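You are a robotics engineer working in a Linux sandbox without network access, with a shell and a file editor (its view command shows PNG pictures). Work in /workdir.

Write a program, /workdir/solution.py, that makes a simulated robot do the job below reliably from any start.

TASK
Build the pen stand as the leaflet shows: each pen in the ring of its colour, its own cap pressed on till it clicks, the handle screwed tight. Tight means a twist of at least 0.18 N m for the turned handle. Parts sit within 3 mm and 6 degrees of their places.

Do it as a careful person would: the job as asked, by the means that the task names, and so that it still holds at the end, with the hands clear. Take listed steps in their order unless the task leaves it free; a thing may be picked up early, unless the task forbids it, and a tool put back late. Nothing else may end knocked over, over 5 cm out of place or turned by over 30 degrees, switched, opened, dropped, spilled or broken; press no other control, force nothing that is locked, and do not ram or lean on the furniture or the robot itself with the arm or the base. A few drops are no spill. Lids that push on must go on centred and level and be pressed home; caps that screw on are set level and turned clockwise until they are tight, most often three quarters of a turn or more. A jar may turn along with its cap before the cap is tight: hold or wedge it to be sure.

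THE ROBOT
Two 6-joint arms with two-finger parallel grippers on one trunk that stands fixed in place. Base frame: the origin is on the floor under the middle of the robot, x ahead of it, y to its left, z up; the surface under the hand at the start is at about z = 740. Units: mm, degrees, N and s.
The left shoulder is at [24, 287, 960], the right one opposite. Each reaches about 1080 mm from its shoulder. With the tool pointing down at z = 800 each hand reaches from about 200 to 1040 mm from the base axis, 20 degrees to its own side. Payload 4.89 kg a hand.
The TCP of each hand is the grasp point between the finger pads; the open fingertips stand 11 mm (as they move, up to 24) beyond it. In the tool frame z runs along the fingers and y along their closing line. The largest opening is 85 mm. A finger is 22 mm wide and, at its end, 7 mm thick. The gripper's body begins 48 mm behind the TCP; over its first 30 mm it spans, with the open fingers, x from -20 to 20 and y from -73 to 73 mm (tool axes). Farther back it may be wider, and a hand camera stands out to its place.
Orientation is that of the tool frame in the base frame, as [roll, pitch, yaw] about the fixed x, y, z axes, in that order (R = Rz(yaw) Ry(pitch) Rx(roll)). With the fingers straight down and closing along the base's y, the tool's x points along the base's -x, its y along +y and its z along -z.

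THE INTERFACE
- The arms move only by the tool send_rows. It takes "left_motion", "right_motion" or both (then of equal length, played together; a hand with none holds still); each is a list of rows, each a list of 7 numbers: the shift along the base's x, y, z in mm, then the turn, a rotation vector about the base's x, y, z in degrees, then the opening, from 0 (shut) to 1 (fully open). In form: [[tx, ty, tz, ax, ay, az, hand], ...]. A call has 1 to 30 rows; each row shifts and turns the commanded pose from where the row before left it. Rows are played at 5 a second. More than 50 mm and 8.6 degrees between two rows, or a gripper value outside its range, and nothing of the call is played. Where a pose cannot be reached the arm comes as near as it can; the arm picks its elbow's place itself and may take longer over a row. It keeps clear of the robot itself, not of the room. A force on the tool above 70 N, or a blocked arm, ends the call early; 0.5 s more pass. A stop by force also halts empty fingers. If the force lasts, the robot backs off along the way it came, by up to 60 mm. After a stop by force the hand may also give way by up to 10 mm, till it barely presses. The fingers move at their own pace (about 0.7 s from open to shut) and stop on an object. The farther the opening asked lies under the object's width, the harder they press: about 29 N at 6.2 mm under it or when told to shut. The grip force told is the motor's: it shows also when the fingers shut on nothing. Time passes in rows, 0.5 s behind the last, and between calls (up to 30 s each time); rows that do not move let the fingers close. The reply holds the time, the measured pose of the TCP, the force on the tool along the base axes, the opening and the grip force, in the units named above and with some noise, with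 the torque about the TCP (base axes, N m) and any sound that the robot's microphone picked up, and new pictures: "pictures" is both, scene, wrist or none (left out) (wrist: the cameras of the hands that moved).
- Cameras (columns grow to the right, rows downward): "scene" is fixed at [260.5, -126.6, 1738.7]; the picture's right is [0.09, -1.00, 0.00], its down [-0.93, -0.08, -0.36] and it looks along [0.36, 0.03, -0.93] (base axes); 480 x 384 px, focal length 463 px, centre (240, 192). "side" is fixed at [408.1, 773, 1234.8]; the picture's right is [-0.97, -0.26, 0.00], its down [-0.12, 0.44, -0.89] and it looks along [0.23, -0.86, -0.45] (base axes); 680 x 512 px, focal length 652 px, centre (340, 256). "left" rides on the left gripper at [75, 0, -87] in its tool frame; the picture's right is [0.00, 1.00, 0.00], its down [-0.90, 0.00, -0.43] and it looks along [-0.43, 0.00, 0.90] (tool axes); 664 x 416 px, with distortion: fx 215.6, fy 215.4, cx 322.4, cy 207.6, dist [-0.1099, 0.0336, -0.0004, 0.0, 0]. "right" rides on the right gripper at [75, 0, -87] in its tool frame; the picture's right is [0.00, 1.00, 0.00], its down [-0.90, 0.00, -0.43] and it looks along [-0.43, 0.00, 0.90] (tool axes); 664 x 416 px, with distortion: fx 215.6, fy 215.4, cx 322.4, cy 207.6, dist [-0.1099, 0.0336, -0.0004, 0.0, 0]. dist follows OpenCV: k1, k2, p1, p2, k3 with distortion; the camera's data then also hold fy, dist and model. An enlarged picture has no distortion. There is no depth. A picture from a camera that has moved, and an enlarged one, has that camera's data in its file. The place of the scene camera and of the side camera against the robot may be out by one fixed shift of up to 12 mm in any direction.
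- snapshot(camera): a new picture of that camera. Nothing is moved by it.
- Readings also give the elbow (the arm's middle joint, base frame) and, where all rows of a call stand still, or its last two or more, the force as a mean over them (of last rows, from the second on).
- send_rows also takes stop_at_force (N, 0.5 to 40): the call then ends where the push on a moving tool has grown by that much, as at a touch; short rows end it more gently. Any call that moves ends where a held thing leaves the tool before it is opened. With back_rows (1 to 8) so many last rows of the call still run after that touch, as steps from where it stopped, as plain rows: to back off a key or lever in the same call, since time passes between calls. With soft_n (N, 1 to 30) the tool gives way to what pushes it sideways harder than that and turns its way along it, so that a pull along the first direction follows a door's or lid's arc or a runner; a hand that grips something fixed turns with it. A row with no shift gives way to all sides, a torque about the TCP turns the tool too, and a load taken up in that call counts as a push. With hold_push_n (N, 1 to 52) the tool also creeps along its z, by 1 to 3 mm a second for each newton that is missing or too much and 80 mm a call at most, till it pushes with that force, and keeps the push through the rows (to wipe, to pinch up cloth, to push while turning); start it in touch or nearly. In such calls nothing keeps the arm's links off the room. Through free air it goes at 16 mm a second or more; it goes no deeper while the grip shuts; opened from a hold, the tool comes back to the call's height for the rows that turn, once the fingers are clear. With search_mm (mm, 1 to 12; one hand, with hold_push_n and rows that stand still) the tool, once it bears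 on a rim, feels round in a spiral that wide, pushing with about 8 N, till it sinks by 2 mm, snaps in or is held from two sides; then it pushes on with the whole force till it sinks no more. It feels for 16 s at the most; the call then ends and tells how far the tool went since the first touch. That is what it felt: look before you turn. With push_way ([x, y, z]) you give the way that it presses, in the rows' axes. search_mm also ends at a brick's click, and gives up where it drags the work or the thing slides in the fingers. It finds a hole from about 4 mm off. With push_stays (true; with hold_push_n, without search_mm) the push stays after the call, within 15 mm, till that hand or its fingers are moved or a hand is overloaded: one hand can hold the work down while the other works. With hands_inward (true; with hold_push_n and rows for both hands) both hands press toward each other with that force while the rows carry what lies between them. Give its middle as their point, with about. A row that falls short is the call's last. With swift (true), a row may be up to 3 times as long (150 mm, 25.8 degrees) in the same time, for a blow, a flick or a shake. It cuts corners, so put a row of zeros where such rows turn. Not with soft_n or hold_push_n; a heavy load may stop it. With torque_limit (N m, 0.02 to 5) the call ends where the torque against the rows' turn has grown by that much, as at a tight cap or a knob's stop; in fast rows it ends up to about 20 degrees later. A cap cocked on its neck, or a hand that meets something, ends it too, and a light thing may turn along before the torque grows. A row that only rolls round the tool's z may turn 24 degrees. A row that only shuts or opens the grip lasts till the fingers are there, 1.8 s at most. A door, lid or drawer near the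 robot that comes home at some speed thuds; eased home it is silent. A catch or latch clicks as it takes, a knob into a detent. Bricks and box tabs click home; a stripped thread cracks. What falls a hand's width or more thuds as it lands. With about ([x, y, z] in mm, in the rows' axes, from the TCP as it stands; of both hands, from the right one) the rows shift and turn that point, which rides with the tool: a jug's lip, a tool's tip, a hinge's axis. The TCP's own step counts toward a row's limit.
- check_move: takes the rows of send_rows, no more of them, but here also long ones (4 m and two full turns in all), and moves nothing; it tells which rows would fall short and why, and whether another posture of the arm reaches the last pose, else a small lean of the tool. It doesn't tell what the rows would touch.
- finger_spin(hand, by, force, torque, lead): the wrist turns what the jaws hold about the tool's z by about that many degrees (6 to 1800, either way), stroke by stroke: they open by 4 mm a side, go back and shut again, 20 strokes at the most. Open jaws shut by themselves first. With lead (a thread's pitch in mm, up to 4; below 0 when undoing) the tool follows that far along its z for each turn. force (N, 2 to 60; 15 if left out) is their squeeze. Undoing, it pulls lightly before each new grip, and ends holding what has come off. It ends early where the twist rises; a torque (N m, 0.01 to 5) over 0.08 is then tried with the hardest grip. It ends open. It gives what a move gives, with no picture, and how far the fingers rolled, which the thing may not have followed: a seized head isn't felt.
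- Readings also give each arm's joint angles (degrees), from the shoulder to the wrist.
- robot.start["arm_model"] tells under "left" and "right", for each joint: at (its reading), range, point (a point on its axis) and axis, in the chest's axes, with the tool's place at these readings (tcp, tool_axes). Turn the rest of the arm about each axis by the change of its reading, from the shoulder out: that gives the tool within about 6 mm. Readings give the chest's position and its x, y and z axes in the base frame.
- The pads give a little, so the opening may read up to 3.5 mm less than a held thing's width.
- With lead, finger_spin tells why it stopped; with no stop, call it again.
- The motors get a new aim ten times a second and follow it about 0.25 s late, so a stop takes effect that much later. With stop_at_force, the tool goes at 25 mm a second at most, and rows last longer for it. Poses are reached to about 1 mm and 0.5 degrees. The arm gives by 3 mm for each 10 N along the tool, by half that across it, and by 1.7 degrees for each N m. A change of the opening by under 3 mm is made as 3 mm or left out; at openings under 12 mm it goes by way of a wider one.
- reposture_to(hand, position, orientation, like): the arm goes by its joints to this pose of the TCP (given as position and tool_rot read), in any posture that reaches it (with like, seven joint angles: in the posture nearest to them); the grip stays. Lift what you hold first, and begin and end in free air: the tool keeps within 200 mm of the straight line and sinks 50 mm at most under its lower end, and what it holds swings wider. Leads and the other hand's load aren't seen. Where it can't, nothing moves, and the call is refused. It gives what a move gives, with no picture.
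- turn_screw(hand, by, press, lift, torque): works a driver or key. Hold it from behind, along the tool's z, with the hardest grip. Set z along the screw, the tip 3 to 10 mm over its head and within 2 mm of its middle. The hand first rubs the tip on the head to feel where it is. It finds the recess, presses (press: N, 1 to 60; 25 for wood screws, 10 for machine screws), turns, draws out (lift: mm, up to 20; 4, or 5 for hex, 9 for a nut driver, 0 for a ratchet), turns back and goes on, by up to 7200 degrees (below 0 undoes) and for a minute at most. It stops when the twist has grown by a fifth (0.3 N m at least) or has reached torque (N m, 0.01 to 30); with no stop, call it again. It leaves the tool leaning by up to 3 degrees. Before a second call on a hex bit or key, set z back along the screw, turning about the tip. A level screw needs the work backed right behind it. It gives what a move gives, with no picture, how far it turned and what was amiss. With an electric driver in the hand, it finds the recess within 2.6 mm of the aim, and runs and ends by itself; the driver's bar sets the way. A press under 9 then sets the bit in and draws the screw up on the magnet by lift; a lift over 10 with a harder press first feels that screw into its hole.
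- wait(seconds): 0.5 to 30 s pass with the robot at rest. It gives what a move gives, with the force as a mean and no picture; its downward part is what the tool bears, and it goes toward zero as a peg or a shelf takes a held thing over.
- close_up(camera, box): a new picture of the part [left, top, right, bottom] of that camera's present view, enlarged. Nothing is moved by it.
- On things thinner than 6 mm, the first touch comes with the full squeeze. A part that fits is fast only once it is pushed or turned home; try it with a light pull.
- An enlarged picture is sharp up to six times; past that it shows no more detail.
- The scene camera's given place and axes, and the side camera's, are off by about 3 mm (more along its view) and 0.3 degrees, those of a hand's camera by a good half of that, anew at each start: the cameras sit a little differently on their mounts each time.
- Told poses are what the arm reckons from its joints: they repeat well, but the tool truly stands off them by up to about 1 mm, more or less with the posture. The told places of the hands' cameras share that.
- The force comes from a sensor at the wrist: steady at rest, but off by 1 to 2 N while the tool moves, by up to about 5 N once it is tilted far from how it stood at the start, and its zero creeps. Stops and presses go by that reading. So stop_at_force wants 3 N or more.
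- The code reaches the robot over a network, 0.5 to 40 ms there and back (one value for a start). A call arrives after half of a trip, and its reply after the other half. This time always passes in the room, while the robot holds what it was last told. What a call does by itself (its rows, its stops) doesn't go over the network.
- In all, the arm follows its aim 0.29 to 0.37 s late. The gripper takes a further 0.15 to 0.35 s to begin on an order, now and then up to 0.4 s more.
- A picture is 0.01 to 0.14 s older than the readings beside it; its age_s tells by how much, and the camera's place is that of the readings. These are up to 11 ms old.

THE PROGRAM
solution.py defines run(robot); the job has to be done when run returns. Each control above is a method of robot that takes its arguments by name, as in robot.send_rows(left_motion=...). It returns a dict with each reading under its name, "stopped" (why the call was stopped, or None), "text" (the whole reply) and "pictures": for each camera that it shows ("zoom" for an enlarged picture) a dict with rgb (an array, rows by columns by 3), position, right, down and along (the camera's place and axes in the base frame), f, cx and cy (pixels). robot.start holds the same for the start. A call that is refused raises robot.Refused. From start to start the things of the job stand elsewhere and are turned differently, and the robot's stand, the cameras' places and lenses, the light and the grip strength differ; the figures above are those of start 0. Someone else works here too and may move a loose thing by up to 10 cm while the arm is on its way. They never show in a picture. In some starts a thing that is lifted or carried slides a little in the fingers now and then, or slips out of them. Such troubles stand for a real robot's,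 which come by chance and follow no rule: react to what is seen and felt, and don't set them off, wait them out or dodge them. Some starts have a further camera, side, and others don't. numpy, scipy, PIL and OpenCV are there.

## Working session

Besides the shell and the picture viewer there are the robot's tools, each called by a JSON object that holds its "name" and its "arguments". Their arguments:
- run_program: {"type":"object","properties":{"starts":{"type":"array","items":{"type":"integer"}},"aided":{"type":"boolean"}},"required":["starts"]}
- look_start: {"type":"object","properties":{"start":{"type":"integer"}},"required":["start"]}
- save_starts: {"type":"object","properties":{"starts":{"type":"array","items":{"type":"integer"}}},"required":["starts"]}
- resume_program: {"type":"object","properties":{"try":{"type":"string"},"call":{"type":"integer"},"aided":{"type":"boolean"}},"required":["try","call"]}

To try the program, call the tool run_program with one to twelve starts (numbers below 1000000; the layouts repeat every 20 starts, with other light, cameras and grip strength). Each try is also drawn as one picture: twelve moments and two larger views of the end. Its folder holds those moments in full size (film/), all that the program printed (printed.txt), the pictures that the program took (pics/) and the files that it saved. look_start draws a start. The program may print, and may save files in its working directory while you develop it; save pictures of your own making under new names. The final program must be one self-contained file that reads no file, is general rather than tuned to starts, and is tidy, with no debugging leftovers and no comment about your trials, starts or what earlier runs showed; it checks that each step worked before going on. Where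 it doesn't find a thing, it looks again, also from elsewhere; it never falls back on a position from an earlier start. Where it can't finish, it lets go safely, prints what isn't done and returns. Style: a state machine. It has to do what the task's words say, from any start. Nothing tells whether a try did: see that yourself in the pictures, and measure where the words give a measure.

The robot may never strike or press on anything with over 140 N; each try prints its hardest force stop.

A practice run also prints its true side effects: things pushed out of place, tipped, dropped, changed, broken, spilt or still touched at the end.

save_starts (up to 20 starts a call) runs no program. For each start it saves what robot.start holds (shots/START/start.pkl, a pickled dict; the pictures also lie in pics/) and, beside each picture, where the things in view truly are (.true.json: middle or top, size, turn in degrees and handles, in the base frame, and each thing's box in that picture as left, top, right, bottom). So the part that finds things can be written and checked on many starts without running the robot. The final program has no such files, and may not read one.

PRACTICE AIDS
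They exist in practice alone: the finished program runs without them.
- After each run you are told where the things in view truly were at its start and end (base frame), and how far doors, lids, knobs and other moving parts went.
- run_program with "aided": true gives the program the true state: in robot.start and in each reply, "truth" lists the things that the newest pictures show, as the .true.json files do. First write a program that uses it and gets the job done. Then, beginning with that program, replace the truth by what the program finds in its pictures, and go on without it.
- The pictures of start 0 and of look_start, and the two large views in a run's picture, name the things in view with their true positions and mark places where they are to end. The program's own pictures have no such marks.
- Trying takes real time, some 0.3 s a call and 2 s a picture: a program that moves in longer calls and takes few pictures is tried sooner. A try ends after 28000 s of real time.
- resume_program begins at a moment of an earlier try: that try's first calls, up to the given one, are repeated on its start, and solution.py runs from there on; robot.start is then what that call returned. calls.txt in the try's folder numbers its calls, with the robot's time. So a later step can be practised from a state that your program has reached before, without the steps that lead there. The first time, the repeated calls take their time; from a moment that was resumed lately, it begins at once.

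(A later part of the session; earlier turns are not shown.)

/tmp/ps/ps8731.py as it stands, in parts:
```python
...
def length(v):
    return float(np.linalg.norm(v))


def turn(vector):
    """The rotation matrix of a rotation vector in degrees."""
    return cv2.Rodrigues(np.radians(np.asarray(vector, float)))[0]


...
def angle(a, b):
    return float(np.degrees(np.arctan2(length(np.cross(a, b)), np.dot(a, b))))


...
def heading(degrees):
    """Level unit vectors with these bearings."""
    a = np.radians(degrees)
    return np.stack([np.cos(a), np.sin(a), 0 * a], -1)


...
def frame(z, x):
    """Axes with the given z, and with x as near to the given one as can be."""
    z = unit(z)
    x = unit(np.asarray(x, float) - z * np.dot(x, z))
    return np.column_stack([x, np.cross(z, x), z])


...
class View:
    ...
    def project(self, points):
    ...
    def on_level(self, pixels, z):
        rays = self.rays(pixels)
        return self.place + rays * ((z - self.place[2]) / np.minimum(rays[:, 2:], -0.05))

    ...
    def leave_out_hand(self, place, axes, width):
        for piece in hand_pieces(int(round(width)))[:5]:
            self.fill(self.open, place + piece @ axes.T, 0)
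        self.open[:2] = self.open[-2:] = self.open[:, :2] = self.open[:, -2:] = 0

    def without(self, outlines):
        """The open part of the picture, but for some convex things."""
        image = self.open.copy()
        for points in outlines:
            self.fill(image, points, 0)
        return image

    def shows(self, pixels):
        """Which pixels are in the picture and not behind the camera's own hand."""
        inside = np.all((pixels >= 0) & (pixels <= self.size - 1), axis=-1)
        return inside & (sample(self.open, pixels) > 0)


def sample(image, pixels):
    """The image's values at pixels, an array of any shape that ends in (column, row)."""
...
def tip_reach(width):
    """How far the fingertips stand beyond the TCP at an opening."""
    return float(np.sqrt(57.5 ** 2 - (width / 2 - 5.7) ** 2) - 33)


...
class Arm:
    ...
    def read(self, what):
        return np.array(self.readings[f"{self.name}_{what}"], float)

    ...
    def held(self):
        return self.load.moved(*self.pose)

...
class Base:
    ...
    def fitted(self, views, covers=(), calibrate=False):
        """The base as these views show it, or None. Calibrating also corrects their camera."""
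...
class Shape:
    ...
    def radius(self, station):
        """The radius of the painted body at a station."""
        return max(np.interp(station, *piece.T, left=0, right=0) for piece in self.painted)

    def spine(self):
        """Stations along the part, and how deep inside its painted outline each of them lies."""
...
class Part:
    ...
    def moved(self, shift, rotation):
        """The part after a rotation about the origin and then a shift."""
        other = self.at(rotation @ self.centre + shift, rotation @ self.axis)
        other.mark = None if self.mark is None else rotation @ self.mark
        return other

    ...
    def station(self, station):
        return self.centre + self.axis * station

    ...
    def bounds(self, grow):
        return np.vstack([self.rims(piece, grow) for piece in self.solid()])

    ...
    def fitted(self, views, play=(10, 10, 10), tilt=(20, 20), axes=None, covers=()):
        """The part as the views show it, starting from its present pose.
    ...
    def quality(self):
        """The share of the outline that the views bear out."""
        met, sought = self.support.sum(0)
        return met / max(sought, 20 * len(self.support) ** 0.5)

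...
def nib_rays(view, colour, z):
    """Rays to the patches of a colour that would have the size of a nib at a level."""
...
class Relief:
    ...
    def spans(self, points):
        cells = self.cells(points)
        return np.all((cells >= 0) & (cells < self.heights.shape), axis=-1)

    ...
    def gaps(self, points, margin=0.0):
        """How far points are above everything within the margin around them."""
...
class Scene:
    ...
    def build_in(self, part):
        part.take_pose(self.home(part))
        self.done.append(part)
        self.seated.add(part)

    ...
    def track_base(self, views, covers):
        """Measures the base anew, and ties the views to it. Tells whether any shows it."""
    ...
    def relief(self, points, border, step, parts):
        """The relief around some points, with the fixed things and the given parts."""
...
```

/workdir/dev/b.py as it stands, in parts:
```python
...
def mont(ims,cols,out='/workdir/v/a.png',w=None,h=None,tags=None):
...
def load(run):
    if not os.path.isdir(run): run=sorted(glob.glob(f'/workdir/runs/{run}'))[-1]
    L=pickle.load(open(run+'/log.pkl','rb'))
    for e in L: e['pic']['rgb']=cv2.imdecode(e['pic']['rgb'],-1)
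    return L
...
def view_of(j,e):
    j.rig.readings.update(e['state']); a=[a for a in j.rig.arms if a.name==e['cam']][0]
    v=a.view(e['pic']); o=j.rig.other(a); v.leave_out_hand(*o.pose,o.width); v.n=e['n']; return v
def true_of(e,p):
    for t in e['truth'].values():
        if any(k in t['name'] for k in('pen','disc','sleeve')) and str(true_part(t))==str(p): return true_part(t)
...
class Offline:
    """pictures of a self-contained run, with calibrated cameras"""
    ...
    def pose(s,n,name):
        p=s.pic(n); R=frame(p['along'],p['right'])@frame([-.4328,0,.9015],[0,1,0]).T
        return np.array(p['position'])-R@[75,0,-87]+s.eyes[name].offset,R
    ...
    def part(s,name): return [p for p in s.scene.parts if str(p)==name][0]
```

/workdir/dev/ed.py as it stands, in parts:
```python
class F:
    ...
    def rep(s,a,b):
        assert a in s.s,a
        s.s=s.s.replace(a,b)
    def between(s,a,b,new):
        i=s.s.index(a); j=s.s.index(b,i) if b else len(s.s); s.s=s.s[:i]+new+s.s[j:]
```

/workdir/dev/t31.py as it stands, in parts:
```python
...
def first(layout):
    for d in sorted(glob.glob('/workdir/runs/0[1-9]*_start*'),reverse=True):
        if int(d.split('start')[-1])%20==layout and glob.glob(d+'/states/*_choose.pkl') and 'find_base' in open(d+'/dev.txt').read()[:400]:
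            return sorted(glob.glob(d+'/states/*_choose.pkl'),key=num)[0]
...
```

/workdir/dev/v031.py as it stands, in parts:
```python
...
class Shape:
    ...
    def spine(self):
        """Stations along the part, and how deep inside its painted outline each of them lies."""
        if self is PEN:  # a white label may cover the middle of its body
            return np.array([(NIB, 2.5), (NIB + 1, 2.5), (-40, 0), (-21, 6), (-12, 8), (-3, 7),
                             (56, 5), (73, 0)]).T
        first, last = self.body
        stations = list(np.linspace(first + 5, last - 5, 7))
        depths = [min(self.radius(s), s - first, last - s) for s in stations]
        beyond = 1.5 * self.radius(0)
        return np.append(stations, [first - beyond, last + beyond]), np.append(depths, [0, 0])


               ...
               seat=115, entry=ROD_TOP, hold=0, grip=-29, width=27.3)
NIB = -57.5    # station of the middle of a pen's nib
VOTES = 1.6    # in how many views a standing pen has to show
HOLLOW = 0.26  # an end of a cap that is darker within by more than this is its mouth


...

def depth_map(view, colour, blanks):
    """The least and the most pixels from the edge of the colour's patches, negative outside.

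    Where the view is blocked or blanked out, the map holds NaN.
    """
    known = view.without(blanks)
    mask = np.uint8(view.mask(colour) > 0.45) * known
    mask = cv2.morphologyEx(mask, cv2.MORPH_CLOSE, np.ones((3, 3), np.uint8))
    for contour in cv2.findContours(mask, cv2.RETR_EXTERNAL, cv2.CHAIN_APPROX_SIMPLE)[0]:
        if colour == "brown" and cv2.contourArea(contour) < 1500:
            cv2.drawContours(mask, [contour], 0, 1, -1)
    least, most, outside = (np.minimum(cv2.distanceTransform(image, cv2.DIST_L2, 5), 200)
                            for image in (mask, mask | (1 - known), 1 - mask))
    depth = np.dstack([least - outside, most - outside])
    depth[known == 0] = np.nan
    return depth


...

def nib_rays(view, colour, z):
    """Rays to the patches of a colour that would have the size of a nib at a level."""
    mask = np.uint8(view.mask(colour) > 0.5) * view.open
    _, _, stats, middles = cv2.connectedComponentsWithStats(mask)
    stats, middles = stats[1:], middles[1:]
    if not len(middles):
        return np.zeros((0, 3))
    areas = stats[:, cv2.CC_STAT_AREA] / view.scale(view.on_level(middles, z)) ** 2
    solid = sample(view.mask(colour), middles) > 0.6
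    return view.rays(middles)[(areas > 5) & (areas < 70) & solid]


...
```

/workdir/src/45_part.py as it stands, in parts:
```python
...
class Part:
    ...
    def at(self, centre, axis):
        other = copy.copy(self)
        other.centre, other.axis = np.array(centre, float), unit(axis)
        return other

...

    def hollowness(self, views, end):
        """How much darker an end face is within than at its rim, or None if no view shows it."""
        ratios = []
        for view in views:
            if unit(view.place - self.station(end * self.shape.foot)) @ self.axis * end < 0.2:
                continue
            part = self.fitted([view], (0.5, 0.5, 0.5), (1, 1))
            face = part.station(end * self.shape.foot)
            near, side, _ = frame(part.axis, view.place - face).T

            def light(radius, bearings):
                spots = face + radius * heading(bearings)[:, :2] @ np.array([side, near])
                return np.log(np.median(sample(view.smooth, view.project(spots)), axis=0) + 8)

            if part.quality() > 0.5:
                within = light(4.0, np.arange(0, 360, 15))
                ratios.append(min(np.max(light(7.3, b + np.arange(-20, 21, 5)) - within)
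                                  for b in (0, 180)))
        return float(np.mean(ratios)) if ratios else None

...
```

View /workdir/v/a.png

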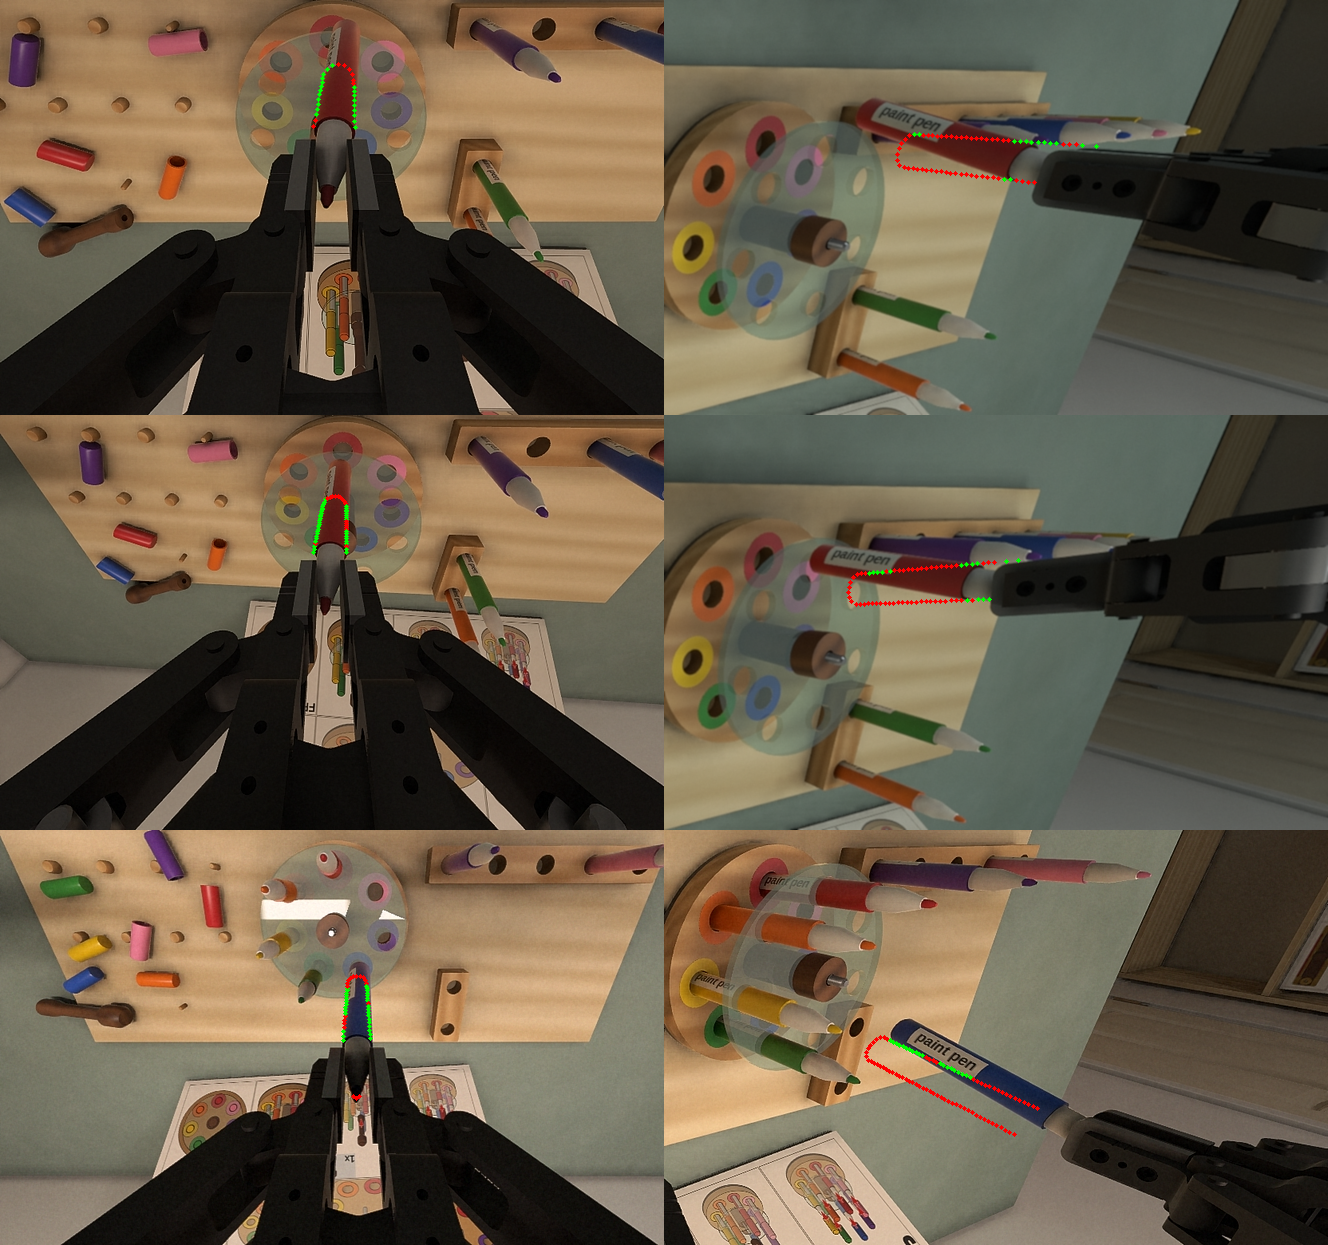

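```bash
cd /workdir/dev; cat t16.py; ls -d ../runs/*/log.pkl | wc -l; grep -h "  load" ../runs/02[5-9]*/dev.txt ../runs/03*/dev.txt | python -c "
import sys,re
for l in sys.stdin:
    m=re.search(r'load (\w+) q([\d.]+) d (\[.*?\]) (\d+)deg',l)
    d=eval(m[3])
    if m[1]=='False' or max(map(abs,d))>3.5 or int(m[4])>4: print(l.rstrip()[:150])
"; du -sh ../runs; df -h /workdir | tail -1
```

```text
from b import *
from multiprocessing import Pool
def one(run):
    out=[]; L=load(run); d=os.path.basename(run)
    for f in sorted(glob.glob(run+'/states/*_hand_over.pkl')+glob.glob(run+'/states/*_insert.pkl')):
        j,name=pickle.load(open(f,'rb')); n=int(os.path.basename(f).split('_')[0])
        es=[e for e in L if e['n']>n][:2]
        if len(es)<2 or not all(e['tag'].startswith(name) for e in es): continue
        vs=[view_of(j,e) for e in es]; t=true_of(es[1],j.part); g=j.arm.held()
        if name=='insert': j.scene.track_base(vs,[g])
        j.measure_load(vs); h=j.arm.held()
        if t is None: out.append((d,n,name,'handle',*(h.centre-g.centre)@frame(h.axis,X),0,h.quality())); continue
        out.append((d,n,name,h.shape.name,*(h.centre-t.centre)@frame(h.axis,X),0,h.quality()))
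    return out
R=sum(Pool(2).map(one,sorted(glob.glob('/workdir/runs/02[12]_*'))),[])
for name in('hand_over','insert'):
    for sh in('sleeve','disc','pen','cap','handle'):
        r=[x for x in R if x[2]==name and x[3]==sh]
        if not r: continue
        a=np.array([x[4:] for x in r]); print(name,sh,len(r),'mean',a[:,:3].mean(0),'sd',a[:,:3].std(0),'max',np.abs(a[:,:3]).max(0),'qmin %.2f'%a[:,4].min(),[(x[0][4:],x[1],np.round(x[4:7],1).tolist()) for x in r if max(map(abs,x[4:7]))>3.2])
76
  load True q0.68 d [0.1,0.3,4.1] 4deg before  after
  load True q0.93 d [2.3,0.3,20.9] 4deg before err [2.6,-0.5,21.8] 4deg after err [0.2,-0.3,0.9] 7deg
  load True q0.94 d [0.5,0.0,14.8] 1deg before  after
  load True q0.95 d [1.9,-0.1,-0.9] 24deg before err [3.7,0.7,0.6] 26deg mark 3.6 after err [1.8,0.4,1.5] 50deg mark 3.6
  load True q0.75 d [-5.8,0.0,-0.7] 0deg before err [0.0,-19.8,19.5] 169deg after err [0.1,-23.4,24.1] 169deg
  load True q0.38 d [-3.7,-0.1,-0.7] 7deg before err [-3.5,0.3,-18.9] 7deg after err [0.2,0.2,-18.3] 1deg
  load True q0.74 d [-1.0,0.3,-18.6] 2deg before err [-1.8,0.5,-18.1] 2deg after err [1.6,0.4,0.2] 5deg
9.4G	../runs
/dev/vda        252G   11G   71G  14% /
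```

```bash
cd /workdir/dev; cat ed.py; cp -r ../src /workdir/dev/src031; cat > e1.py <<'EOF'
from ed import F
with F(45) as f:
    f.between('def depth_map(','def nib_rays(','''class Patches:
    """The patches of a colour in some views, but for outlines that are blanked out."""

    def __init__(self, views, colour, blanks=()):
        self.views = views
        self.maps = [self.depth_map(view, colour, blanks) for view in views]

    @staticmethod
    def depth_map(view, colour, blanks):
        """The least and the most pixels from a patch's edge: negative outside, NaN if unknown."""
        known = view.without(blanks)
        mask = np.uint8(view.mask(colour) > 0.45) * known
        mask = cv2.morphologyEx(mask, cv2.MORPH_CLOSE, np.ones((3, 3), np.uint8))
        for contour in cv2.findContours(mask, cv2.RETR_EXTERNAL, cv2.CHAIN_APPROX_SIMPLE)[0]:
            if colour == "brown" and cv2.contourArea(contour) < 1500:
                cv2.drawContours(mask, [contour], 0, 1, -1)
        least, most, outside = (np.minimum(cv2.distanceTransform(image, cv2.DIST_L2, 5), 200)
                                for image in (mask, mask | (1 - known), 1 - mask))
        depth = np.dstack([least - outside, most - outside])
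        depth[known == 0] = np.nan
        return depth

    def matches(self, middles, offsets, depths):
        """How well points lie as deep in the colour as they should: by view, and in all."""
        fits, weights = [], []
        for view, depth in zip(self.views, self.maps):
            scale = view.scale(middles)
            least, most = np.moveaxis(sample(depth, view.project(middles + offsets)), -1, 0)
            gap = np.maximum(0.7 * (least / scale - depths), (depths - most / scale) * (depths > 0))
            weight = np.minimum(scale, 1.0) * np.isfinite(gap)
            fit = (depths > 0) - np.clip(np.nan_to_num(gap) / 9, 0, 1)
            fits.append(np.sum(weight * fit, -1))
            weights.append(np.sum(weight * (depths > 0), -1))
        return np.array(fits), np.sum(fits, 0) / (np.sum(weights, 0) + 1.2 * np.sum(depths > 0))

    def match(self, poses):
        """How well a part covers the patches at each of some poses, from 0 to 1."""
        stations, depths = poses[0].shape.spine()
        centres, axes = np.array([(p.centre, p.axis) for p in poses]).transpose(1, 0, 2)[:, :, None]
        return self.matches(centres, axes * stations[:, None], depths)[1]


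def likely_poses(part, views, blanks, relief, ways):
    """Rough poses at which the part would cover patches of its colour, the likeliest first.

    Each comes with its match, from 0 to 1, and with the views that show it best.
    """
    patches = Patches(views, part.colour, blanks)
    seeds, levels = [np.zeros((0, 3))], relief.heights.min() + np.arange(8, 98, 4)
    for view, depth in zip(views, patches.maps):
        depth = np.nan_to_num(depth[..., 0])
        pixels = np.argwhere((depth > 1.5) & (depth >= cv2.dilate(depth, np.ones((3, 3))) - 0.6))
        pixels = pixels[np.unique(pixels // 3 @ [1000, 1], return_index=True)[1], ::-1]
        if len(pixels):
            points = view.on_level(pixels, levels[:, None, None])
            seeds.append(points[relief.spans(points) & (relief.gaps(points) > 3)
                                & (relief.gaps(points, 8.0) < part.shape.foot + 6)])
    seeds = np.vstack(seeds)
    seeds = seeds[np.unique(np.rint(seeds / 3) @ [1e6, 1e3, 1], return_index=True)[1]]
    _, match = patches.matches(seeds[:, None], 0, np.array([part.shape.radius(0)]))
    chosen = []
    while len(chosen) < 250 and len(match) and match.max() > 0.15:
        near = np.flatnonzero(np.linalg.norm(seeds - seeds[np.argmax(match)], axis=1) < 20)
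        chosen += [i for i in near[np.argsort(-match[near])[:25]] if match[i] > 0.15]
        match[near] = 0
    if not chosen:
        return
    seeds = seeds[chosen]
    stations, depths = part.shape.spine()
    fits, match = patches.matches(seeds[:, None, None], ways[:, None] * stations[:, None], depths)
    while match.max() > 0.2:
        seed, way = np.unravel_index(np.argmax(match), match.shape)
        order = np.argsort(-fits[:, seed, way])[:4]
        yield (match[seed, way], part.at(seeds[seed], ways[way]),
               [views[i] for i in order if fits[i, seed, way] > 0.5])
        near = np.linalg.norm(seeds - seeds[seed], axis=1) < 14
        match[np.ix_(near, ways @ ways[way] > 0.7)] = 0


''')
EOF
python e1.py; grep -n "def likely_poses\|def nib_rays\|class Patches\|depth_map" ../src/*.py
cat > t35.py <<'EOF'
"""collects in-hand cases"""
from b import *
from multiprocessing import Pool
def one(run):
    out=[]; L=load(run); d=os.path.basename(run)
    for f in sorted(glob.glob(run+'/states/*_hand_over.pkl')+glob.glob(run+'/states/*_insert.pkl')):
        try: j,name=pickle.load(open(f,'rb'))
        except Exception as e: return []
        n=int(os.path.basename(f).split('_')[0])
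        es=[e for e in L if e['n']>n][:2]
        if len(es)<2 or not all(e['tag'].startswith(name) for e in es): continue
        vs=[view_of(j,e) for e in es]; t=true_of(es[1],j.part); g=j.arm.held()
        if j.arm.width<5: continue
        if name=='insert': j.scene.track_base(vs,[g])
        for v in vs: v.tones=None; v.masks={}; v.smooth=None; v.rgb=cv2.imencode('.png',v.rgb)[1]
        out.append(dict(run=d,n=n,name=name,views=vs,true=t,guess=g,pose=j.arm.pose,width=j.arm.width,done=j.scene.done))
    return out
R=sum(Pool(2).map(one,sorted(glob.glob('/workdir/runs/03[02]_*')+glob.glob('/workdir/runs/029_*'))),[])
for run,name,pairs,w,done in(('031_start212','red pen',[(154,155),(160,161),(165,166),(168,169)],11.6,[]),('031_start217','blue pen',[(226,227)],13,['red','orange','yellow','green'])):
    o=Offline(run); sc=o.scene
    for n in['sleeve','disc']+[c+' pen' for c in done]: sc.build_in(o.part(n))
    for a,b in pairs:
        V=[o.view(a,'left',w),o.view(b,'right',85)]; pose=o.pose(a,'left'); V[1].leave_out_hand(*pose,w); sc.track_base(V,[])
        p=o.part(name).at(pose[0]+pose[1][:,2]*(tip_reach(16)+7),pose[1][:,2]); p.held=True
        for v in V: v.tones=None; v.masks={}; v.smooth=None; v.rgb=cv2.imencode('.png',v.rgb)[1]
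        R.append(dict(run=run,n=a,name='real',views=V,true=None,guess=p,pose=pose,width=w,done=sc.done))
pickle.dump(R,open('/workdir/dev/inhand.pkl','wb')); print(len(R),collections.Counter((r['name'],r['guess'].shape.name) for r in R))
EOF
time python t35.py
```

```text
class F:
    def __init__(s,n):
        import glob; s.p=glob.glob(f'/workdir/src/{n}*.py')[0]; s.s=open(s.p).read()
    def __enter__(s): return s
    def __exit__(s,e,*a):
        if e is None: open(s.p,'w').write(s.s)
    def rep(s,a,b):
        assert a in s.s,a
        s.s=s.s.replace(a,b)
    def between(s,a,b,new):
        i=s.s.index(a); j=s.s.index(b,i) if b else len(s.s); s.s=s.s[:i]+new+s.s[j:]
../src/45_part.py:330:class Patches:
../src/45_part.py:335:        self.maps = [self.depth_map(view, colour, blanks) for view in views]
../src/45_part.py:338:    def depth_map(view, colour, blanks):
../src/45_part.py:372:def likely_poses(part, views, blanks, relief, ways):
../src/45_part.py:409:def nib_rays(view, colour, z):multiprocessing.pool.RemoteTraceback: 
"""
Traceback (most recent call last):
  File "/workdir/dev/t35.py", line 5, in one
    out=[]; L=load(run); d=os.path.basename(run)
              ~~~~^^^^^
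  File "/workdir/dev/b.py", line 26, in load
    L=pickle.load(open(run+'/log.pkl','rb'))
                  ~~~~^^^^^^^^^^^^^^^^^^^^^
FileNotFoundError: [Errno 2] No such file or directory: '/workdir/runs/029_start34/log.pkl'
"""

The above exception was the direct cause of the following exception:

Traceback (most recent call last):
  File "/workdir/dev/t35.py", line 18, in <module>
    R=sum(Pool(2).map(one,sorted(glob.glob('/workdir/runs/03[02]_*')+glob.glob('/workdir/runs/029_*'))),[])
          ~~~~~~~~~~~^^^^^^^^^^^^^^^^^^^^^^^^^^^^^^^^^^^^^^^^^^^^^^^^^^^^^^^^^^^^^^^^^^^^^^^^^^^^^^^^^^
FileNotFoundError: [Errno 2] No such file or directory: '/workdir/runs/029_start34/log.pkl'

real	0m29.485s
user	0m49.561s
sys	0m1.817s
```

```bash
cd /workdir/dev; sed -i "s#sorted(glob.glob('/workdir/runs/03\[02\]_\*')+glob.glob('/workdir/runs/029_\*'))#[os.path.dirname(f) for f in sorted(glob.glob('/workdir/runs/03[02]_*/log.pkl')+glob.glob('/workdir/runs/02[789]_*/log.pkl'))]#" t35.py; time python t35.py
```

```text
466 Counter({('insert', 'pen'): 149, ('hand_over', 'cap'): 117, ('insert', 'cap'): 112, ('insert', 'sleeve'): 20, ('insert', 'disc'): 20, ('insert', 'handle'): 17, ('hand_over', 'handle'): 16, ('hand_over', 'pen'): 7, ('real', 'pen'): 5, ('hand_over', 'sleeve'): 3})
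real	1m27.534s
user	2m28.600s
sys	0m6.432s
```

```bash
cd /workdir/dev; cat > t36.py <<'EOF'
from b import *
from multiprocessing import Pool
import time
R=pickle.load(open('inhand.pkl','rb'))
def thaw(r):
    vs=[copy.copy(v) for v in r['views']]
    for v in vs: v.rgb=cv2.imdecode(v.rgb,-1); v.smooth=cv2.GaussianBlur(np.float32(v.rgb),(0,0),.7); v.masks={}
    return vs
def swung(p,pose,width,slid,swing,aside=0):
    pads=pose[0]+pose[1][:,2]*(tip_reach(width)-8); rot=turn(pose[1][:,1]*swing)
    return p.at(p.station(slid)+aside*np.cross(pose[1][:,1],p.axis),p.axis).moved(pads-rot@pads,rot)
def old(g,vs,r):
    best=None
    for slid in(0,8,-8,16):
        f=g.at(g.centre+r['pose'][1][:,2]*slid,g.axis).fitted(vs,(5,.5,5),(1,8),r['pose'][1],r['done'])
        if f.quality()>(best.quality()+.05 if best else .35): best=f
    return best or g
def new(g,vs,r,dbg=False):
    pose=r['pose']; pt=Patches(vs,g.colour,[p.bounds(1) for p in r['done'] if p.colour==g.colour])
    G=np.array(list(itertools.product(range(-39,40,3),range(-36,37,4),(-4,0,4))))
    poses=[swung(g,pose,r['width'],*k) for k in G]
    m=pt.match(poses)-np.abs(G)@[.0005,.0005,.002]
    c=poses[np.argmax(m)]
    F=[s.fitted(vs,(5,.5,5),(1,8),pose[1],r['done']) for s in(g,c)]
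    sc=np.array([f.quality() for f in F])+pt.match(F)*W+[.05,0]
    if dbg: print(G[np.argmax(m)],m.max().round(2),[round(f.quality(),2) for f in F],pt.match(F))
    f=F[np.argmax(sc)]
    return f if f.quality()>.35 else g
W=1.
def one(i):
    r=R[i]; vs=thaw(r); rng=np.random.default_rng(i); g=r['guess']; ref=old(g,vs,r); out=[]
    for k in range(2):
        slid,swing=(0,0) if k==0 else (rng.uniform(0,30 if g.shape is PEN else 14),rng.uniform(-20,20))
        if k and g.shape is DISC: slid/=2
        s=swung(swung(ref,r['pose'],r['width'],0,-swing),r['pose'],r['width'],-slid,0) if k else g
        for fn in(old,new):
            h=fn(s,vs,r); d=(h.station(h.shape.foot)-ref.station(h.shape.foot)); ax=d@ref.axis
            out.append((length(d-ax*ref.axis),abs(ax)))
    return np.array(out)
if __name__=='__main__':
    for r in R:
        if r['name']=='real':
            vs=thaw(r); t=time.time(); h=new(r['guess'],vs,r,True); print(r['run'],r['n'],(h.centre-r['guess'].centre)@r['pose'][1],round(angle(h.axis,r['guess'].axis),1),round(h.quality(),2),round(time.time()-t,2))
    I=[i for i,r in enumerate(R) if r['name']!='real'][::int(sys.argv[1])]
    E=dict(zip(I,Pool(2).map(one,I)))
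    for key in sorted({(R[i]['name'],R[i]['guess'].shape.name) for i in I}):
        J=[i for i in I if (R[i]['name'],R[i]['guess'].shape.name)==key]; e=np.array([E[i] for i in J]); bad=(e[...,0]>2.5)|(e[...,1]>3)
        print(key,len(J),'bad: new/nominal',bad[:,1].sum(),'old/slid',bad[:,2].sum(),'new/slid',bad[:,3].sum(),[(i,k,E[i][k].round(1).tolist()) for i,b in zip(J,bad) for k in(1,3) if b[k]][:8])
EOF
time python t36.py 1
```

```text
[39 16 -4] 0.38 [np.float64(0.43), np.float64(0.56)] [0.08 0.35]
031_start212 154 [ 9.54  1.07 35.35] 12.6 0.56 0.29
[39 16 -4] 0.37 [np.float64(0.34), np.float64(0.61)] [0.07 0.4 ]
031_start212 160 [ 9.99  1.95 37.67] 12.2 0.61 0.28
[39 16 -4] 0.35 [np.float64(0.41), np.float64(0.53)] [0.08 0.3 ]
031_start212 165 [11.1   1.69 42.19] 12.5 0.53 0.28
[36 12  0] 0.33 [np.float64(0.46), np.float64(0.81)] [0.08 0.36]
031_start212 168 [10.59  2.   31.07] 15.8 0.81 0.29
[36 12  0] 0.27 [np.float64(0.31), np.float64(0.88)] [0.05 0.25]
031_start217 226 [ 8.74  0.48 30.65] 11.3 0.88 0.32
('hand_over', 'cap') 117 bad: new/nominal 0 old/slid 15 new/slid 3 [(190, 3, [0.2, 4.4]), (200, 3, [0.7, 4.5]), (399, 3, [0.2, 4.2])]
('hand_over', 'handle') 16 bad: new/nominal 0 old/slid 4 new/slid 1 [(332, 3, [31.1, 5.9])]
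('hand_over', 'pen') 7 bad: new/nominal 0 old/slid 6 new/slid 3 [(58, 3, [1.0, 10.5]), (73, 3, [0.5, 14.4]), (153, 3, [0.7, 24.7])]
('hand_over', 'sleeve') 3 bad: new/nominal 0 old/slid 0 new/slid 0 []
('insert', 'cap') 112 bad: new/nominal 0 old/slid 0 new/slid 4 [(147, 3, [1.2, 17.1]), (251, 3, [6.1, 13.2]), (327, 3, [0.7, 3.4]), (452, 3, [5.6, 14.5])]
('insert', 'disc') 20 bad: new/nominal 0 old/slid 0 new/slid 0 []
('insert', 'handle') 17 bad: new/nominal 0 old/slid 5 new/slid 0 []
('insert', 'pen') 149 bad: new/nominal 0 old/slid 101 new/slid 75 [(7, 3, [6.0, 34.6]), (8, 3, [22.0, 13.3]), (31, 3, [18.3, 7.4]), (33, 3, [2.3, 13.5]), (59, 3, [0.9, 26.5]), (60, 3, [0.2, 28.6]), (63, 3, [19.4, 20.8]), (67, 3, [16.5, 14.5])]
('insert', 'sleeve') 20 bad: new/nominal 0 old/slid 0 new/slid 0 []
real	7m34.164s
user	14m31.540s
sys	0m3.610s
```

```bash
cd /workdir/dev; cp src031/45_part.py ../src/45_part.py; cat > e1.py <<'EOF'
from ed import F
with F(45) as f:
    f.rep('''    def hollowness(self''','''    def under_paint(self, views):
        """The part, shifted along its axis to where the views show the most of its paint."""
        first, last = np.rint(self.shape.body).astype(int)
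        shifts, profile = np.arange(-45, 46), 0
        line = self.station(np.arange(first + shifts[0], last + shifts[-1])[:, None, None])
        for view in views:
            plane = frame(self.axis, view.place - self.centre).T[:2]
            spokes = heading(np.arange(-60, 61, 30))[:, :2] @ plane * (self.shape.radius(0) - 1)
            pixels = view.project(line + spokes)
            shown = view.shows(pixels)
            paint = np.max(sample(view.mask(self.colour), pixels) * shown, axis=1)
            profile = profile + (2 * paint - 1) * shown.any(1)
        covered = np.convolve(profile, np.ones(last - first), "valid") - np.abs(shifts) / 10
        return self.at(self.station(shifts[np.argmax(covered)]), self.axis)

    def hollowness(self''')
EOF
python e1.py; python - <<'EOF'
s=open('t36.py').read()
i=s.index('def new('); j=s.index('W=1.')
s=s[:i]+'''def new(g,vs,r,dbg=False):
    pose=r['pose']; best=None
    fit=lambda s:s.fitted(vs,(5,.5,5),(TX,8),pose[1],r['done'])
    for swing in(0,10,-10,20,-20,30,-30):
        f=fit(swung(g,pose,r['width'],0,swing))
        if dbg: print('   ',swing,'%.2f'%f.quality())
        if best is None or f.quality()>best.quality()+.05: best=f
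        if best.quality()>.75: break
    for _ in range(2):
        s=best.under_paint(vs)
        if dbg: print('   shift',(s.centre-best.centre)@best.axis)
        if length(s.centre-best.centre)<3: break
        f=fit(s)
        if dbg: print('   q %.2f %.2f'%(best.quality(),f.quality()))
        if f.quality()>best.quality()-.03: best=f
        else: break
    return best if best.quality()>.35 else g
TX=2
'''+s[j:]
s=s.replace("for fn in(old,new):","for fn in(lambda *a:ref,new):").replace("'old/slid',bad[:,2].sum(),","")
open('t36.py','w').write(s)
EOF
time python t36.py 3
```

```text
    0 0.48
    10 0.77
   shift 28.999999999999964
   q 0.77 0.77
   shift 0.9999999999999433
031_start212 154 [ 8.61  3.37 32.68] 12.4 0.77 0.26
    0 0.45
    10 0.78
   shift 30.0
   q 0.78 0.69
031_start212 160 [2.73 0.52 5.25] 12.9 0.78 0.22
    0 0.48
    10 0.77
   shift 30.00000000000003
   q 0.77 0.87
   shift 1.0000000000000329
031_start212 165 [ 8.52  3.36 32.94] 12.8 0.87 0.23
    0 0.54
    10 0.78
   shift 36.00000000000005
   q 0.78 0.88
   shift 0.9999999999999595
031_start212 168 [10.65  3.42 32.25] 15.9 0.88 0.24
    0 0.34
    10 0.77
   shift -6.999999999999955
   q 0.77 0.75
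   shift 3.9999999999999627
   q 0.75 0.69
031_start217 226 [ -0.37  -0.03 -11.15] 12.0 0.75 0.42
('hand_over', 'cap') 40 bad: new/nominal 0 new/slid 1 [(381, 3, [0.2, 6.0])]
('hand_over', 'handle') 3 bad: new/nominal 0 new/slid 1 [(459, 3, [3.0, 1.3])]
('hand_over', 'pen') 3 bad: new/nominal 0 new/slid 0 []
('insert', 'cap') 37 bad: new/nominal 0 new/slid 0 []
('insert', 'disc') 6 bad: new/nominal 0 new/slid 0 []
('insert', 'handle') 7 bad: new/nominal 0 new/slid 0 []
('insert', 'pen') 49 bad: new/nominal 1 new/slid 9 [(33, 3, [2.5, 14.3]), (63, 1, [2.2, 18.5]), (63, 3, [1.6, 20.2]), (90, 3, [1.1, 23.8]), (159, 3, [1.2, 47.6]), (183, 3, [2.8, 11.9]), (186, 3, [2.1, 14.7]), (234, 3, [0.6, 36.2])]
('insert', 'sleeve') 9 bad: new/nominal 0 new/slid 0 []
real	1m20.767s
user	2m21.306s
sys	0m1.302s
```

```bash
cd /workdir/dev; cat > t37.py <<'EOF'
from t36 import *
ims=[]
for i in map(int,sys.argv[1:]):
    r=R[i]; vs=thaw(r); g=r['guess']; ref=old(g,vs,r) if r['name']!='real' else swung(g,r['pose'],13,31,12).fitted(vs,(5,.5,5),(2,8),r['pose'][1])
    for v in vs:
        im=v.rgb.copy(); plane=frame(ref.axis,v.place-ref.centre).T[:2]
        px=v.project(ref.station(np.arange(-70,100,2.)[:,None,None])+heading(np.arange(-60,61,30))[:,:2]@plane*7)
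        m=sample(v.mask(ref.colour),px); sh=v.shows(px)
        for p,a,b in zip(px.reshape(-1,2),m.ravel(),sh.ravel()):
            if b: cv2.circle(im,tuple(np.int32(p)),1,(0,255,0) if a>.5 else (255,0,0),-1)
        ims+=[im]
    ims+=[paint(vs[1],())]
mont(ims,3,w=600)
EOF
python t37.py 63 90 159 234 465
```

```text
(no output)
```

View /workdir/v/a.png

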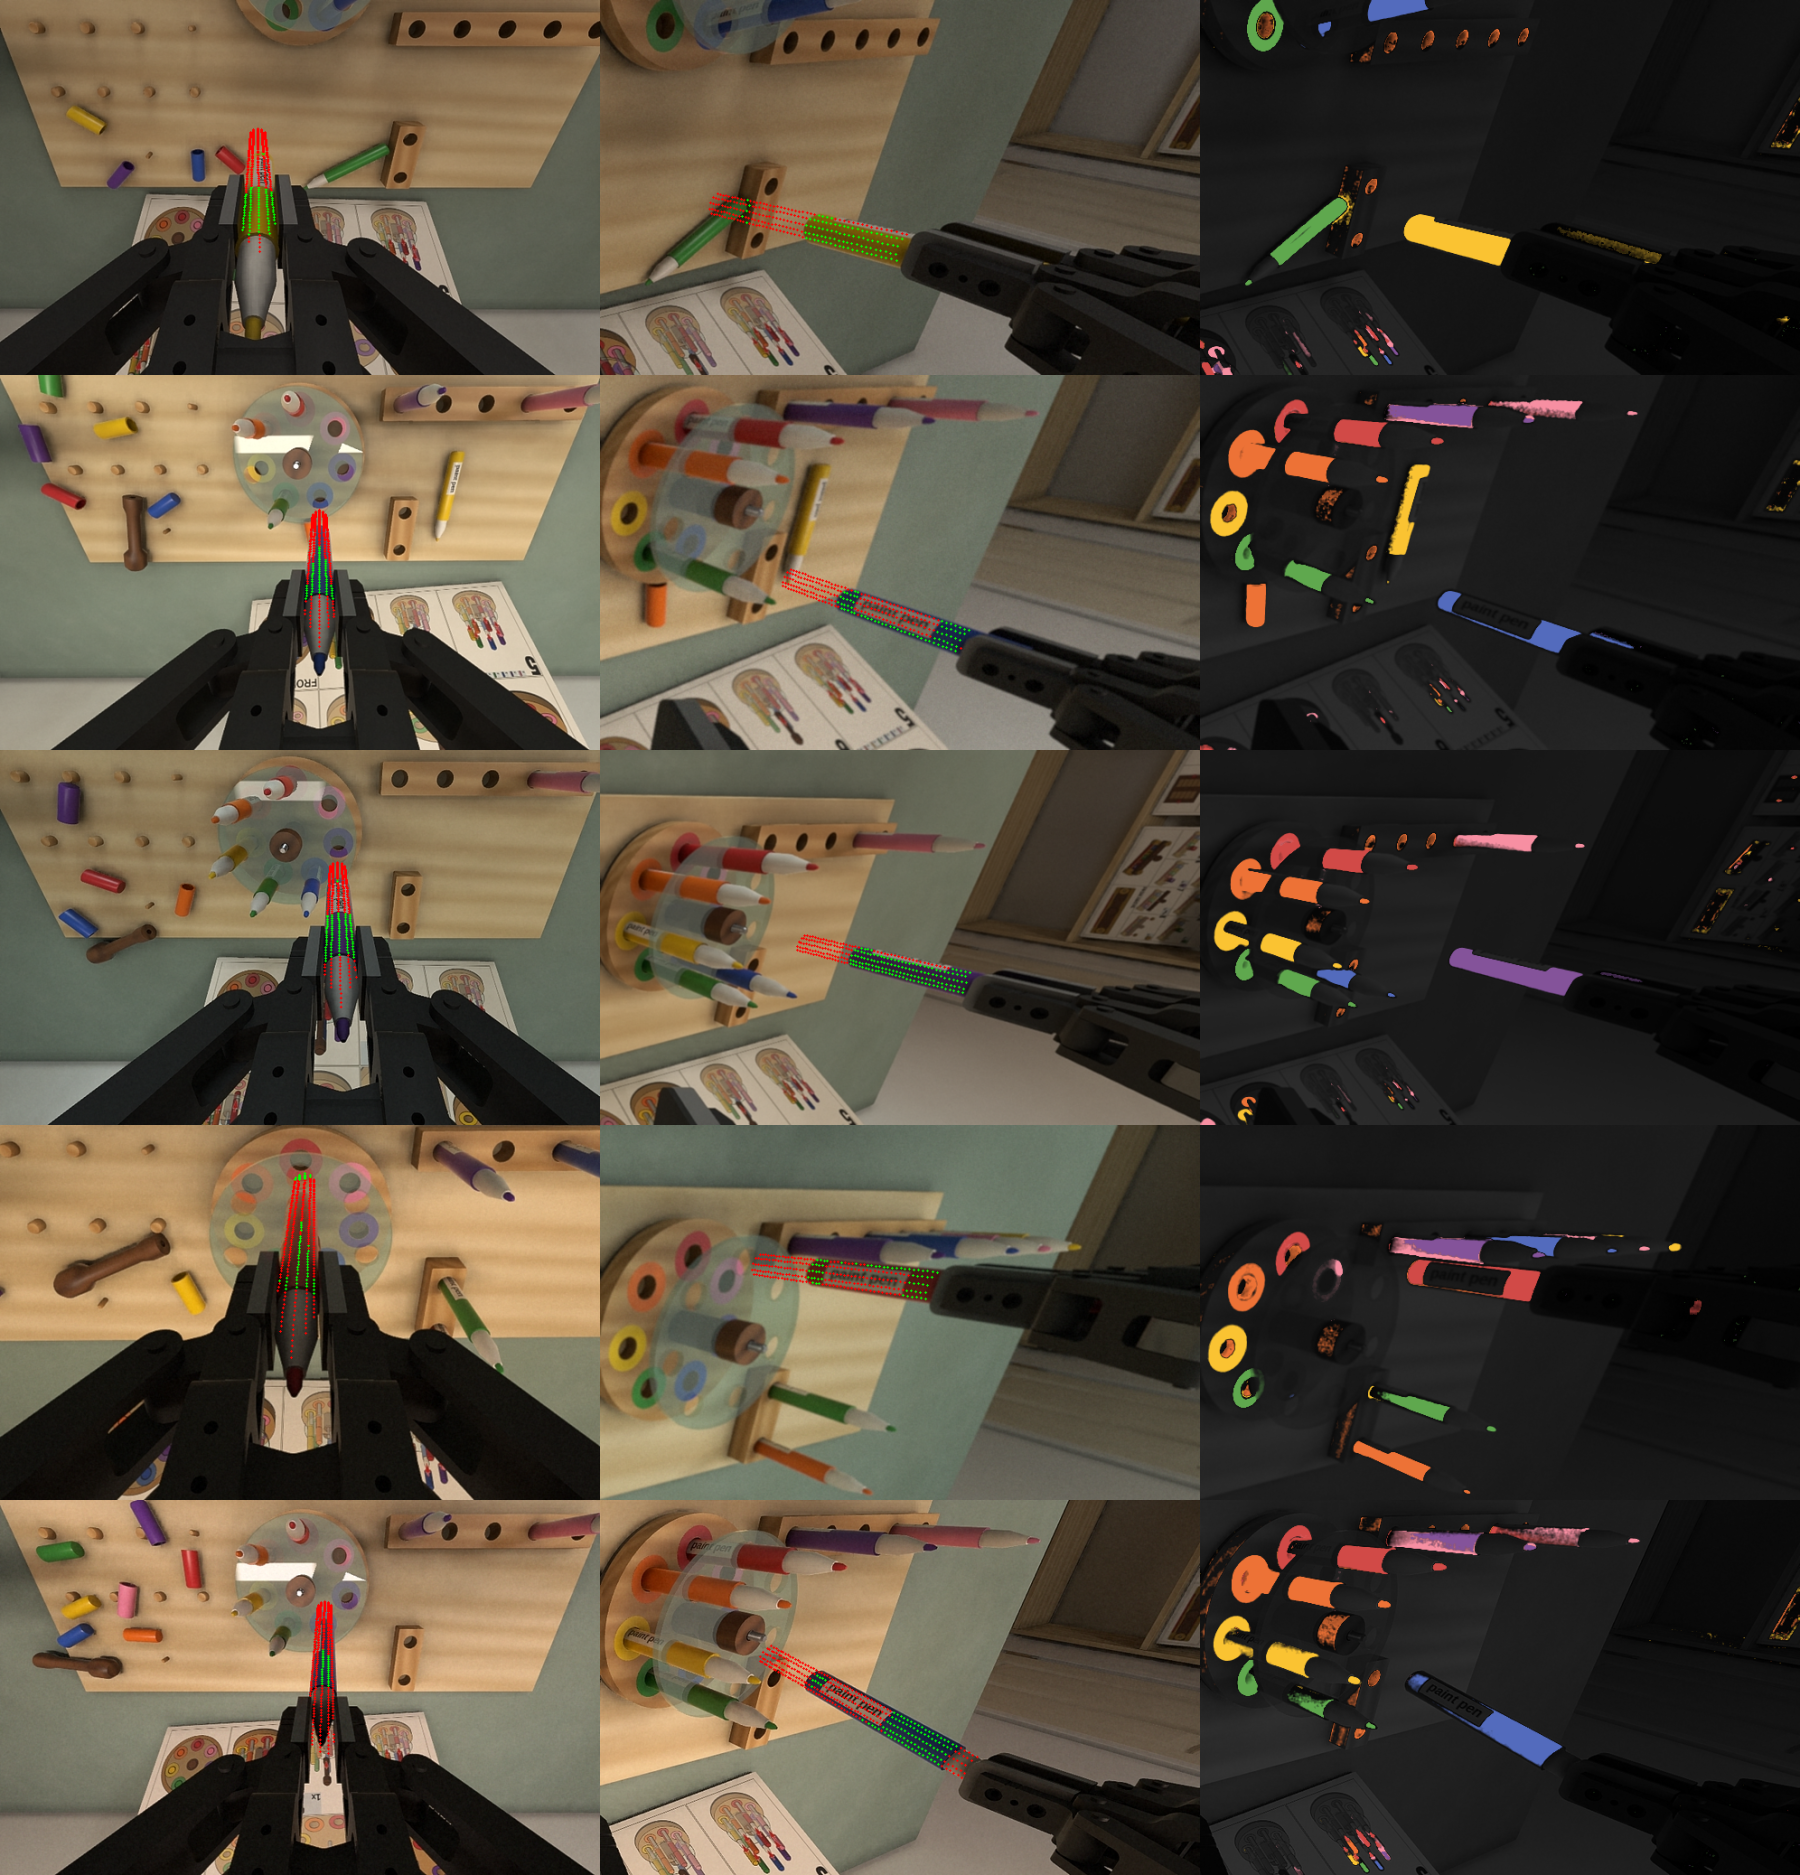

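```bash
cd /workdir/dev; cat > e1.py <<'EOF'
from ed import F
with F(45) as f:
    f.between('    def under_paint(','    def hollowness(','''    def under_paint(self, views):
        """The part, shifted along its axis to where the views show the most of its paint."""
        stations, shifts = np.arange(*np.rint(self.shape.body)), np.arange(-45, 46)
        labelled = (stations > LABEL[0]) & (stations < LABEL[1]) & (self.shape is PEN)
        line = self.station(np.arange(stations[0] - 45, stations[-1] + 46)[:, None, None])
        score = -np.abs(shifts) / 10
        for view in views:
            plane = frame(self.axis, view.place - self.centre).T[:2]
            spokes = heading(np.arange(-60, 61, 30))[:, :2] @ plane * (self.shape.radius(0) - 1)
            pixels = view.project(line + spokes)
            shown = view.shows(pixels)
            paint = np.max(sample(view.mask(self.colour), pixels) * shown, axis=1)
            score += np.correlate(paint, np.ones(len(stations)))
            score -= np.correlate(shown.any(1) - paint, 1.0 - labelled)
        return self.at(self.station(shifts[np.argmax(score)]), self.axis)

''')
    f.rep('''NIB = -57.5    # station of the middle of a pen's nib
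VOTES = 1.6    # in how many views a standing pen has to show
HOLLOW = 0.26  # an end''','''NIB = -57.5       # station of the middle of a pen's nib
LABEL = (14, 55)  # between these stations a pen has a white label on one side
VOTES = 1.6       # in how many views a standing pen has to show
HOLLOW = 0.26     # an end''')
    f.rep("        if self is PEN:  # a white label may cover the middle of its body\n","        if self is PEN:\n")
EOF
python e1.py; sed -i "s/if f.quality()>best.quality()-.03: best=f/if f.quality()>best.quality()-.12: best=f/" t36.py;  sed -i "s/I=\[i for i,r in enumerate(R) if r\['name'\]!='real'\]\[::int(sys.argv\[1\])\]/I=[i for i,r in enumerate(R) if r['name']!='real' and (r['guess'].shape is PEN or i%int(sys.argv[1])==0)]/" t36.py; time python t36.py 4
```

```text
    0 0.48
    10 0.77
   shift 30.000000000000057
   q 0.77 0.77
   shift 1.000000000000032
031_start212 154 [ 8.59  3.4  32.69] 12.3 0.77 0.3
    0 0.45
    10 0.78
   shift 30.0
   q 0.78 0.69
   shift 2.000000000000056
031_start212 160 [ 8.66  3.42 32.92] 12.7 0.69 0.26
    0 0.48
    10 0.77
   shift 30.00000000000003
   q 0.77 0.87
   shift 1.0000000000000329
031_start212 165 [ 8.52  3.36 32.94] 12.8 0.87 0.27
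    0 0.54
    10 0.78
   shift 36.00000000000005
   q 0.78 0.88
   shift 0.9999999999999595
031_start212 168 [10.65  3.42 32.25] 15.9 0.88 0.26
    0 0.34
    10 0.77
   shift 31.00000000000005
   q 0.77 0.88
   shift 0.0
031_start217 226 [ 8.62  0.83 30.85] 11.2 0.88 0.35
('hand_over', 'cap') 17 bad: new/nominal 0 new/slid 2 [(176, 3, [0.5, 4.6]), (200, 3, [0.2, 4.6])]
('hand_over', 'handle') 5 bad: new/nominal 1 new/slid 1 [(332, 1, [7.4, 0.4]), (332, 3, [31.2, 5.9])]
('hand_over', 'pen') 7 bad: new/nominal 1 new/slid 1 [(58, 1, [0.6, 4.0]), (58, 3, [0.5, 6.1])]
('hand_over', 'sleeve') 1 bad: new/nominal 0 new/slid 0 []
('insert', 'cap') 37 bad: new/nominal 0 new/slid 0 []
('insert', 'disc') 3 bad: new/nominal 0 new/slid 0 []
('insert', 'handle') 5 bad: new/nominal 0 new/slid 0 []
('insert', 'pen') 149 bad: new/nominal 2 new/slid 13 [(8, 3, [5.7, 3.5]), (56, 3, [2.7, 0.7]), (63, 1, [2.2, 18.5]), (63, 3, [1.9, 20.4]), (76, 3, [2.6, 2.1]), (92, 3, [3.0, 39.0]), (130, 1, [3.4, 1.5]), (130, 3, [3.2, 1.5])]
('insert', 'sleeve') 8 bad: new/nominal 0 new/slid 0 []
real	2m23.254s
user	4m10.764s
sys	0m2.347s
```

```bash
cd /workdir/dev; python - <<'EOF'
s=open('t36.py').read()
s=s.replace("out.append((length(d-ax*ref.axis),abs(ax)))","out.append((length(d-ax*ref.axis),abs(ax),-1 if r['true'] is None else length(h.centre-r['true'].centre),h.quality()))")
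s=s.replace("[(i,k,E[i][k].round(1).tolist()) for i,b in zip(J,bad) for k in(1,3) if b[k]][:8])","*[f'\\n    {i} {k} {E[i][k].round(2)} ref {E[i][0,2:].round(2)}' for i,b in zip(J,bad) for k in(1,3) if b[k]])")
s=s.replace("h=new(r['guess'],vs,r,True)","h=new(r['guess'],vs,r)")
open('t36.py','w').write(s)
EOF
time python t36.py 332
```

```text
031_start212 154 [ 8.59  3.4  32.69] 12.3 0.77 0.32
031_start212 160 [ 8.66  3.42 32.92] 12.7 0.69 0.29
031_start212 165 [ 8.52  3.36 32.94] 12.8 0.87 0.3
031_start212 168 [10.65  3.42 32.25] 15.9 0.88 0.29
031_start217 226 [ 8.62  0.83 30.85] 11.2 0.88 0.4
('hand_over', 'handle') 1 bad: new/nominal 1 new/slid 1 
    332 1 [ 7.4   0.43 -1.    0.8 ] ref [-1.    0.66] 
    332 3 [31.16  5.89 -1.    0.73] ref [-1.    0.66]
('hand_over', 'pen') 7 bad: new/nominal 1 new/slid 1 
    58 1 [ 0.6   4.04 34.35  0.72] ref [30.31  0.73] 
    58 3 [ 0.5   6.14 36.45  0.74] ref [30.31  0.73]
('insert', 'pen') 149 bad: new/nominal 2 new/slid 13 
    8 3 [5.74 3.49 4.41 0.5 ] ref [1.32 0.65] 
    56 3 [2.72 0.72 0.38 0.65] ref [1.08 0.65] 
    63 1 [ 2.24 18.55  0.69  0.68] ref [18.26  0.38] 
    63 3 [ 1.95 20.38  2.37  0.76] ref [18.26  0.38] 
    76 3 [2.62 2.14 1.22 0.53] ref [2.   0.62] 
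    92 3 [ 3.   39.04 39.05  0.65] ref [0.72 0.53] 
    130 1 [3.43 1.5  2.84 0.75] ref [1.45 0.79] 
    130 3 [3.17 1.49 2.87 0.79] ref [1.45 0.79] 
    158 3 [ 1.   45.56 46.8   0.78] ref [1.51 0.7 ] 
    159 3 [ 1.2  47.61 48.65  0.75] ref [1.12 0.68] 
    183 3 [3.34 1.5  2.92 0.53] ref [1.67 0.62] 
    287 3 [1.42 7.2  7.29 0.64] ref [0.66 0.71] 
    338 3 [3.72 1.52 0.98 0.88] ref [2.42 0.82] 
    394 3 [2.9  0.73 1.02 0.61] ref [1.77 0.58] 
    417 3 [ 1.1  50.97 51.47  0.85] ref [1.7  0.72]
('insert', 'sleeve') 1 bad: new/nominal 0 new/slid 0
real	1m28.075s
user	2m43.443s
sys	0m1.930s
```

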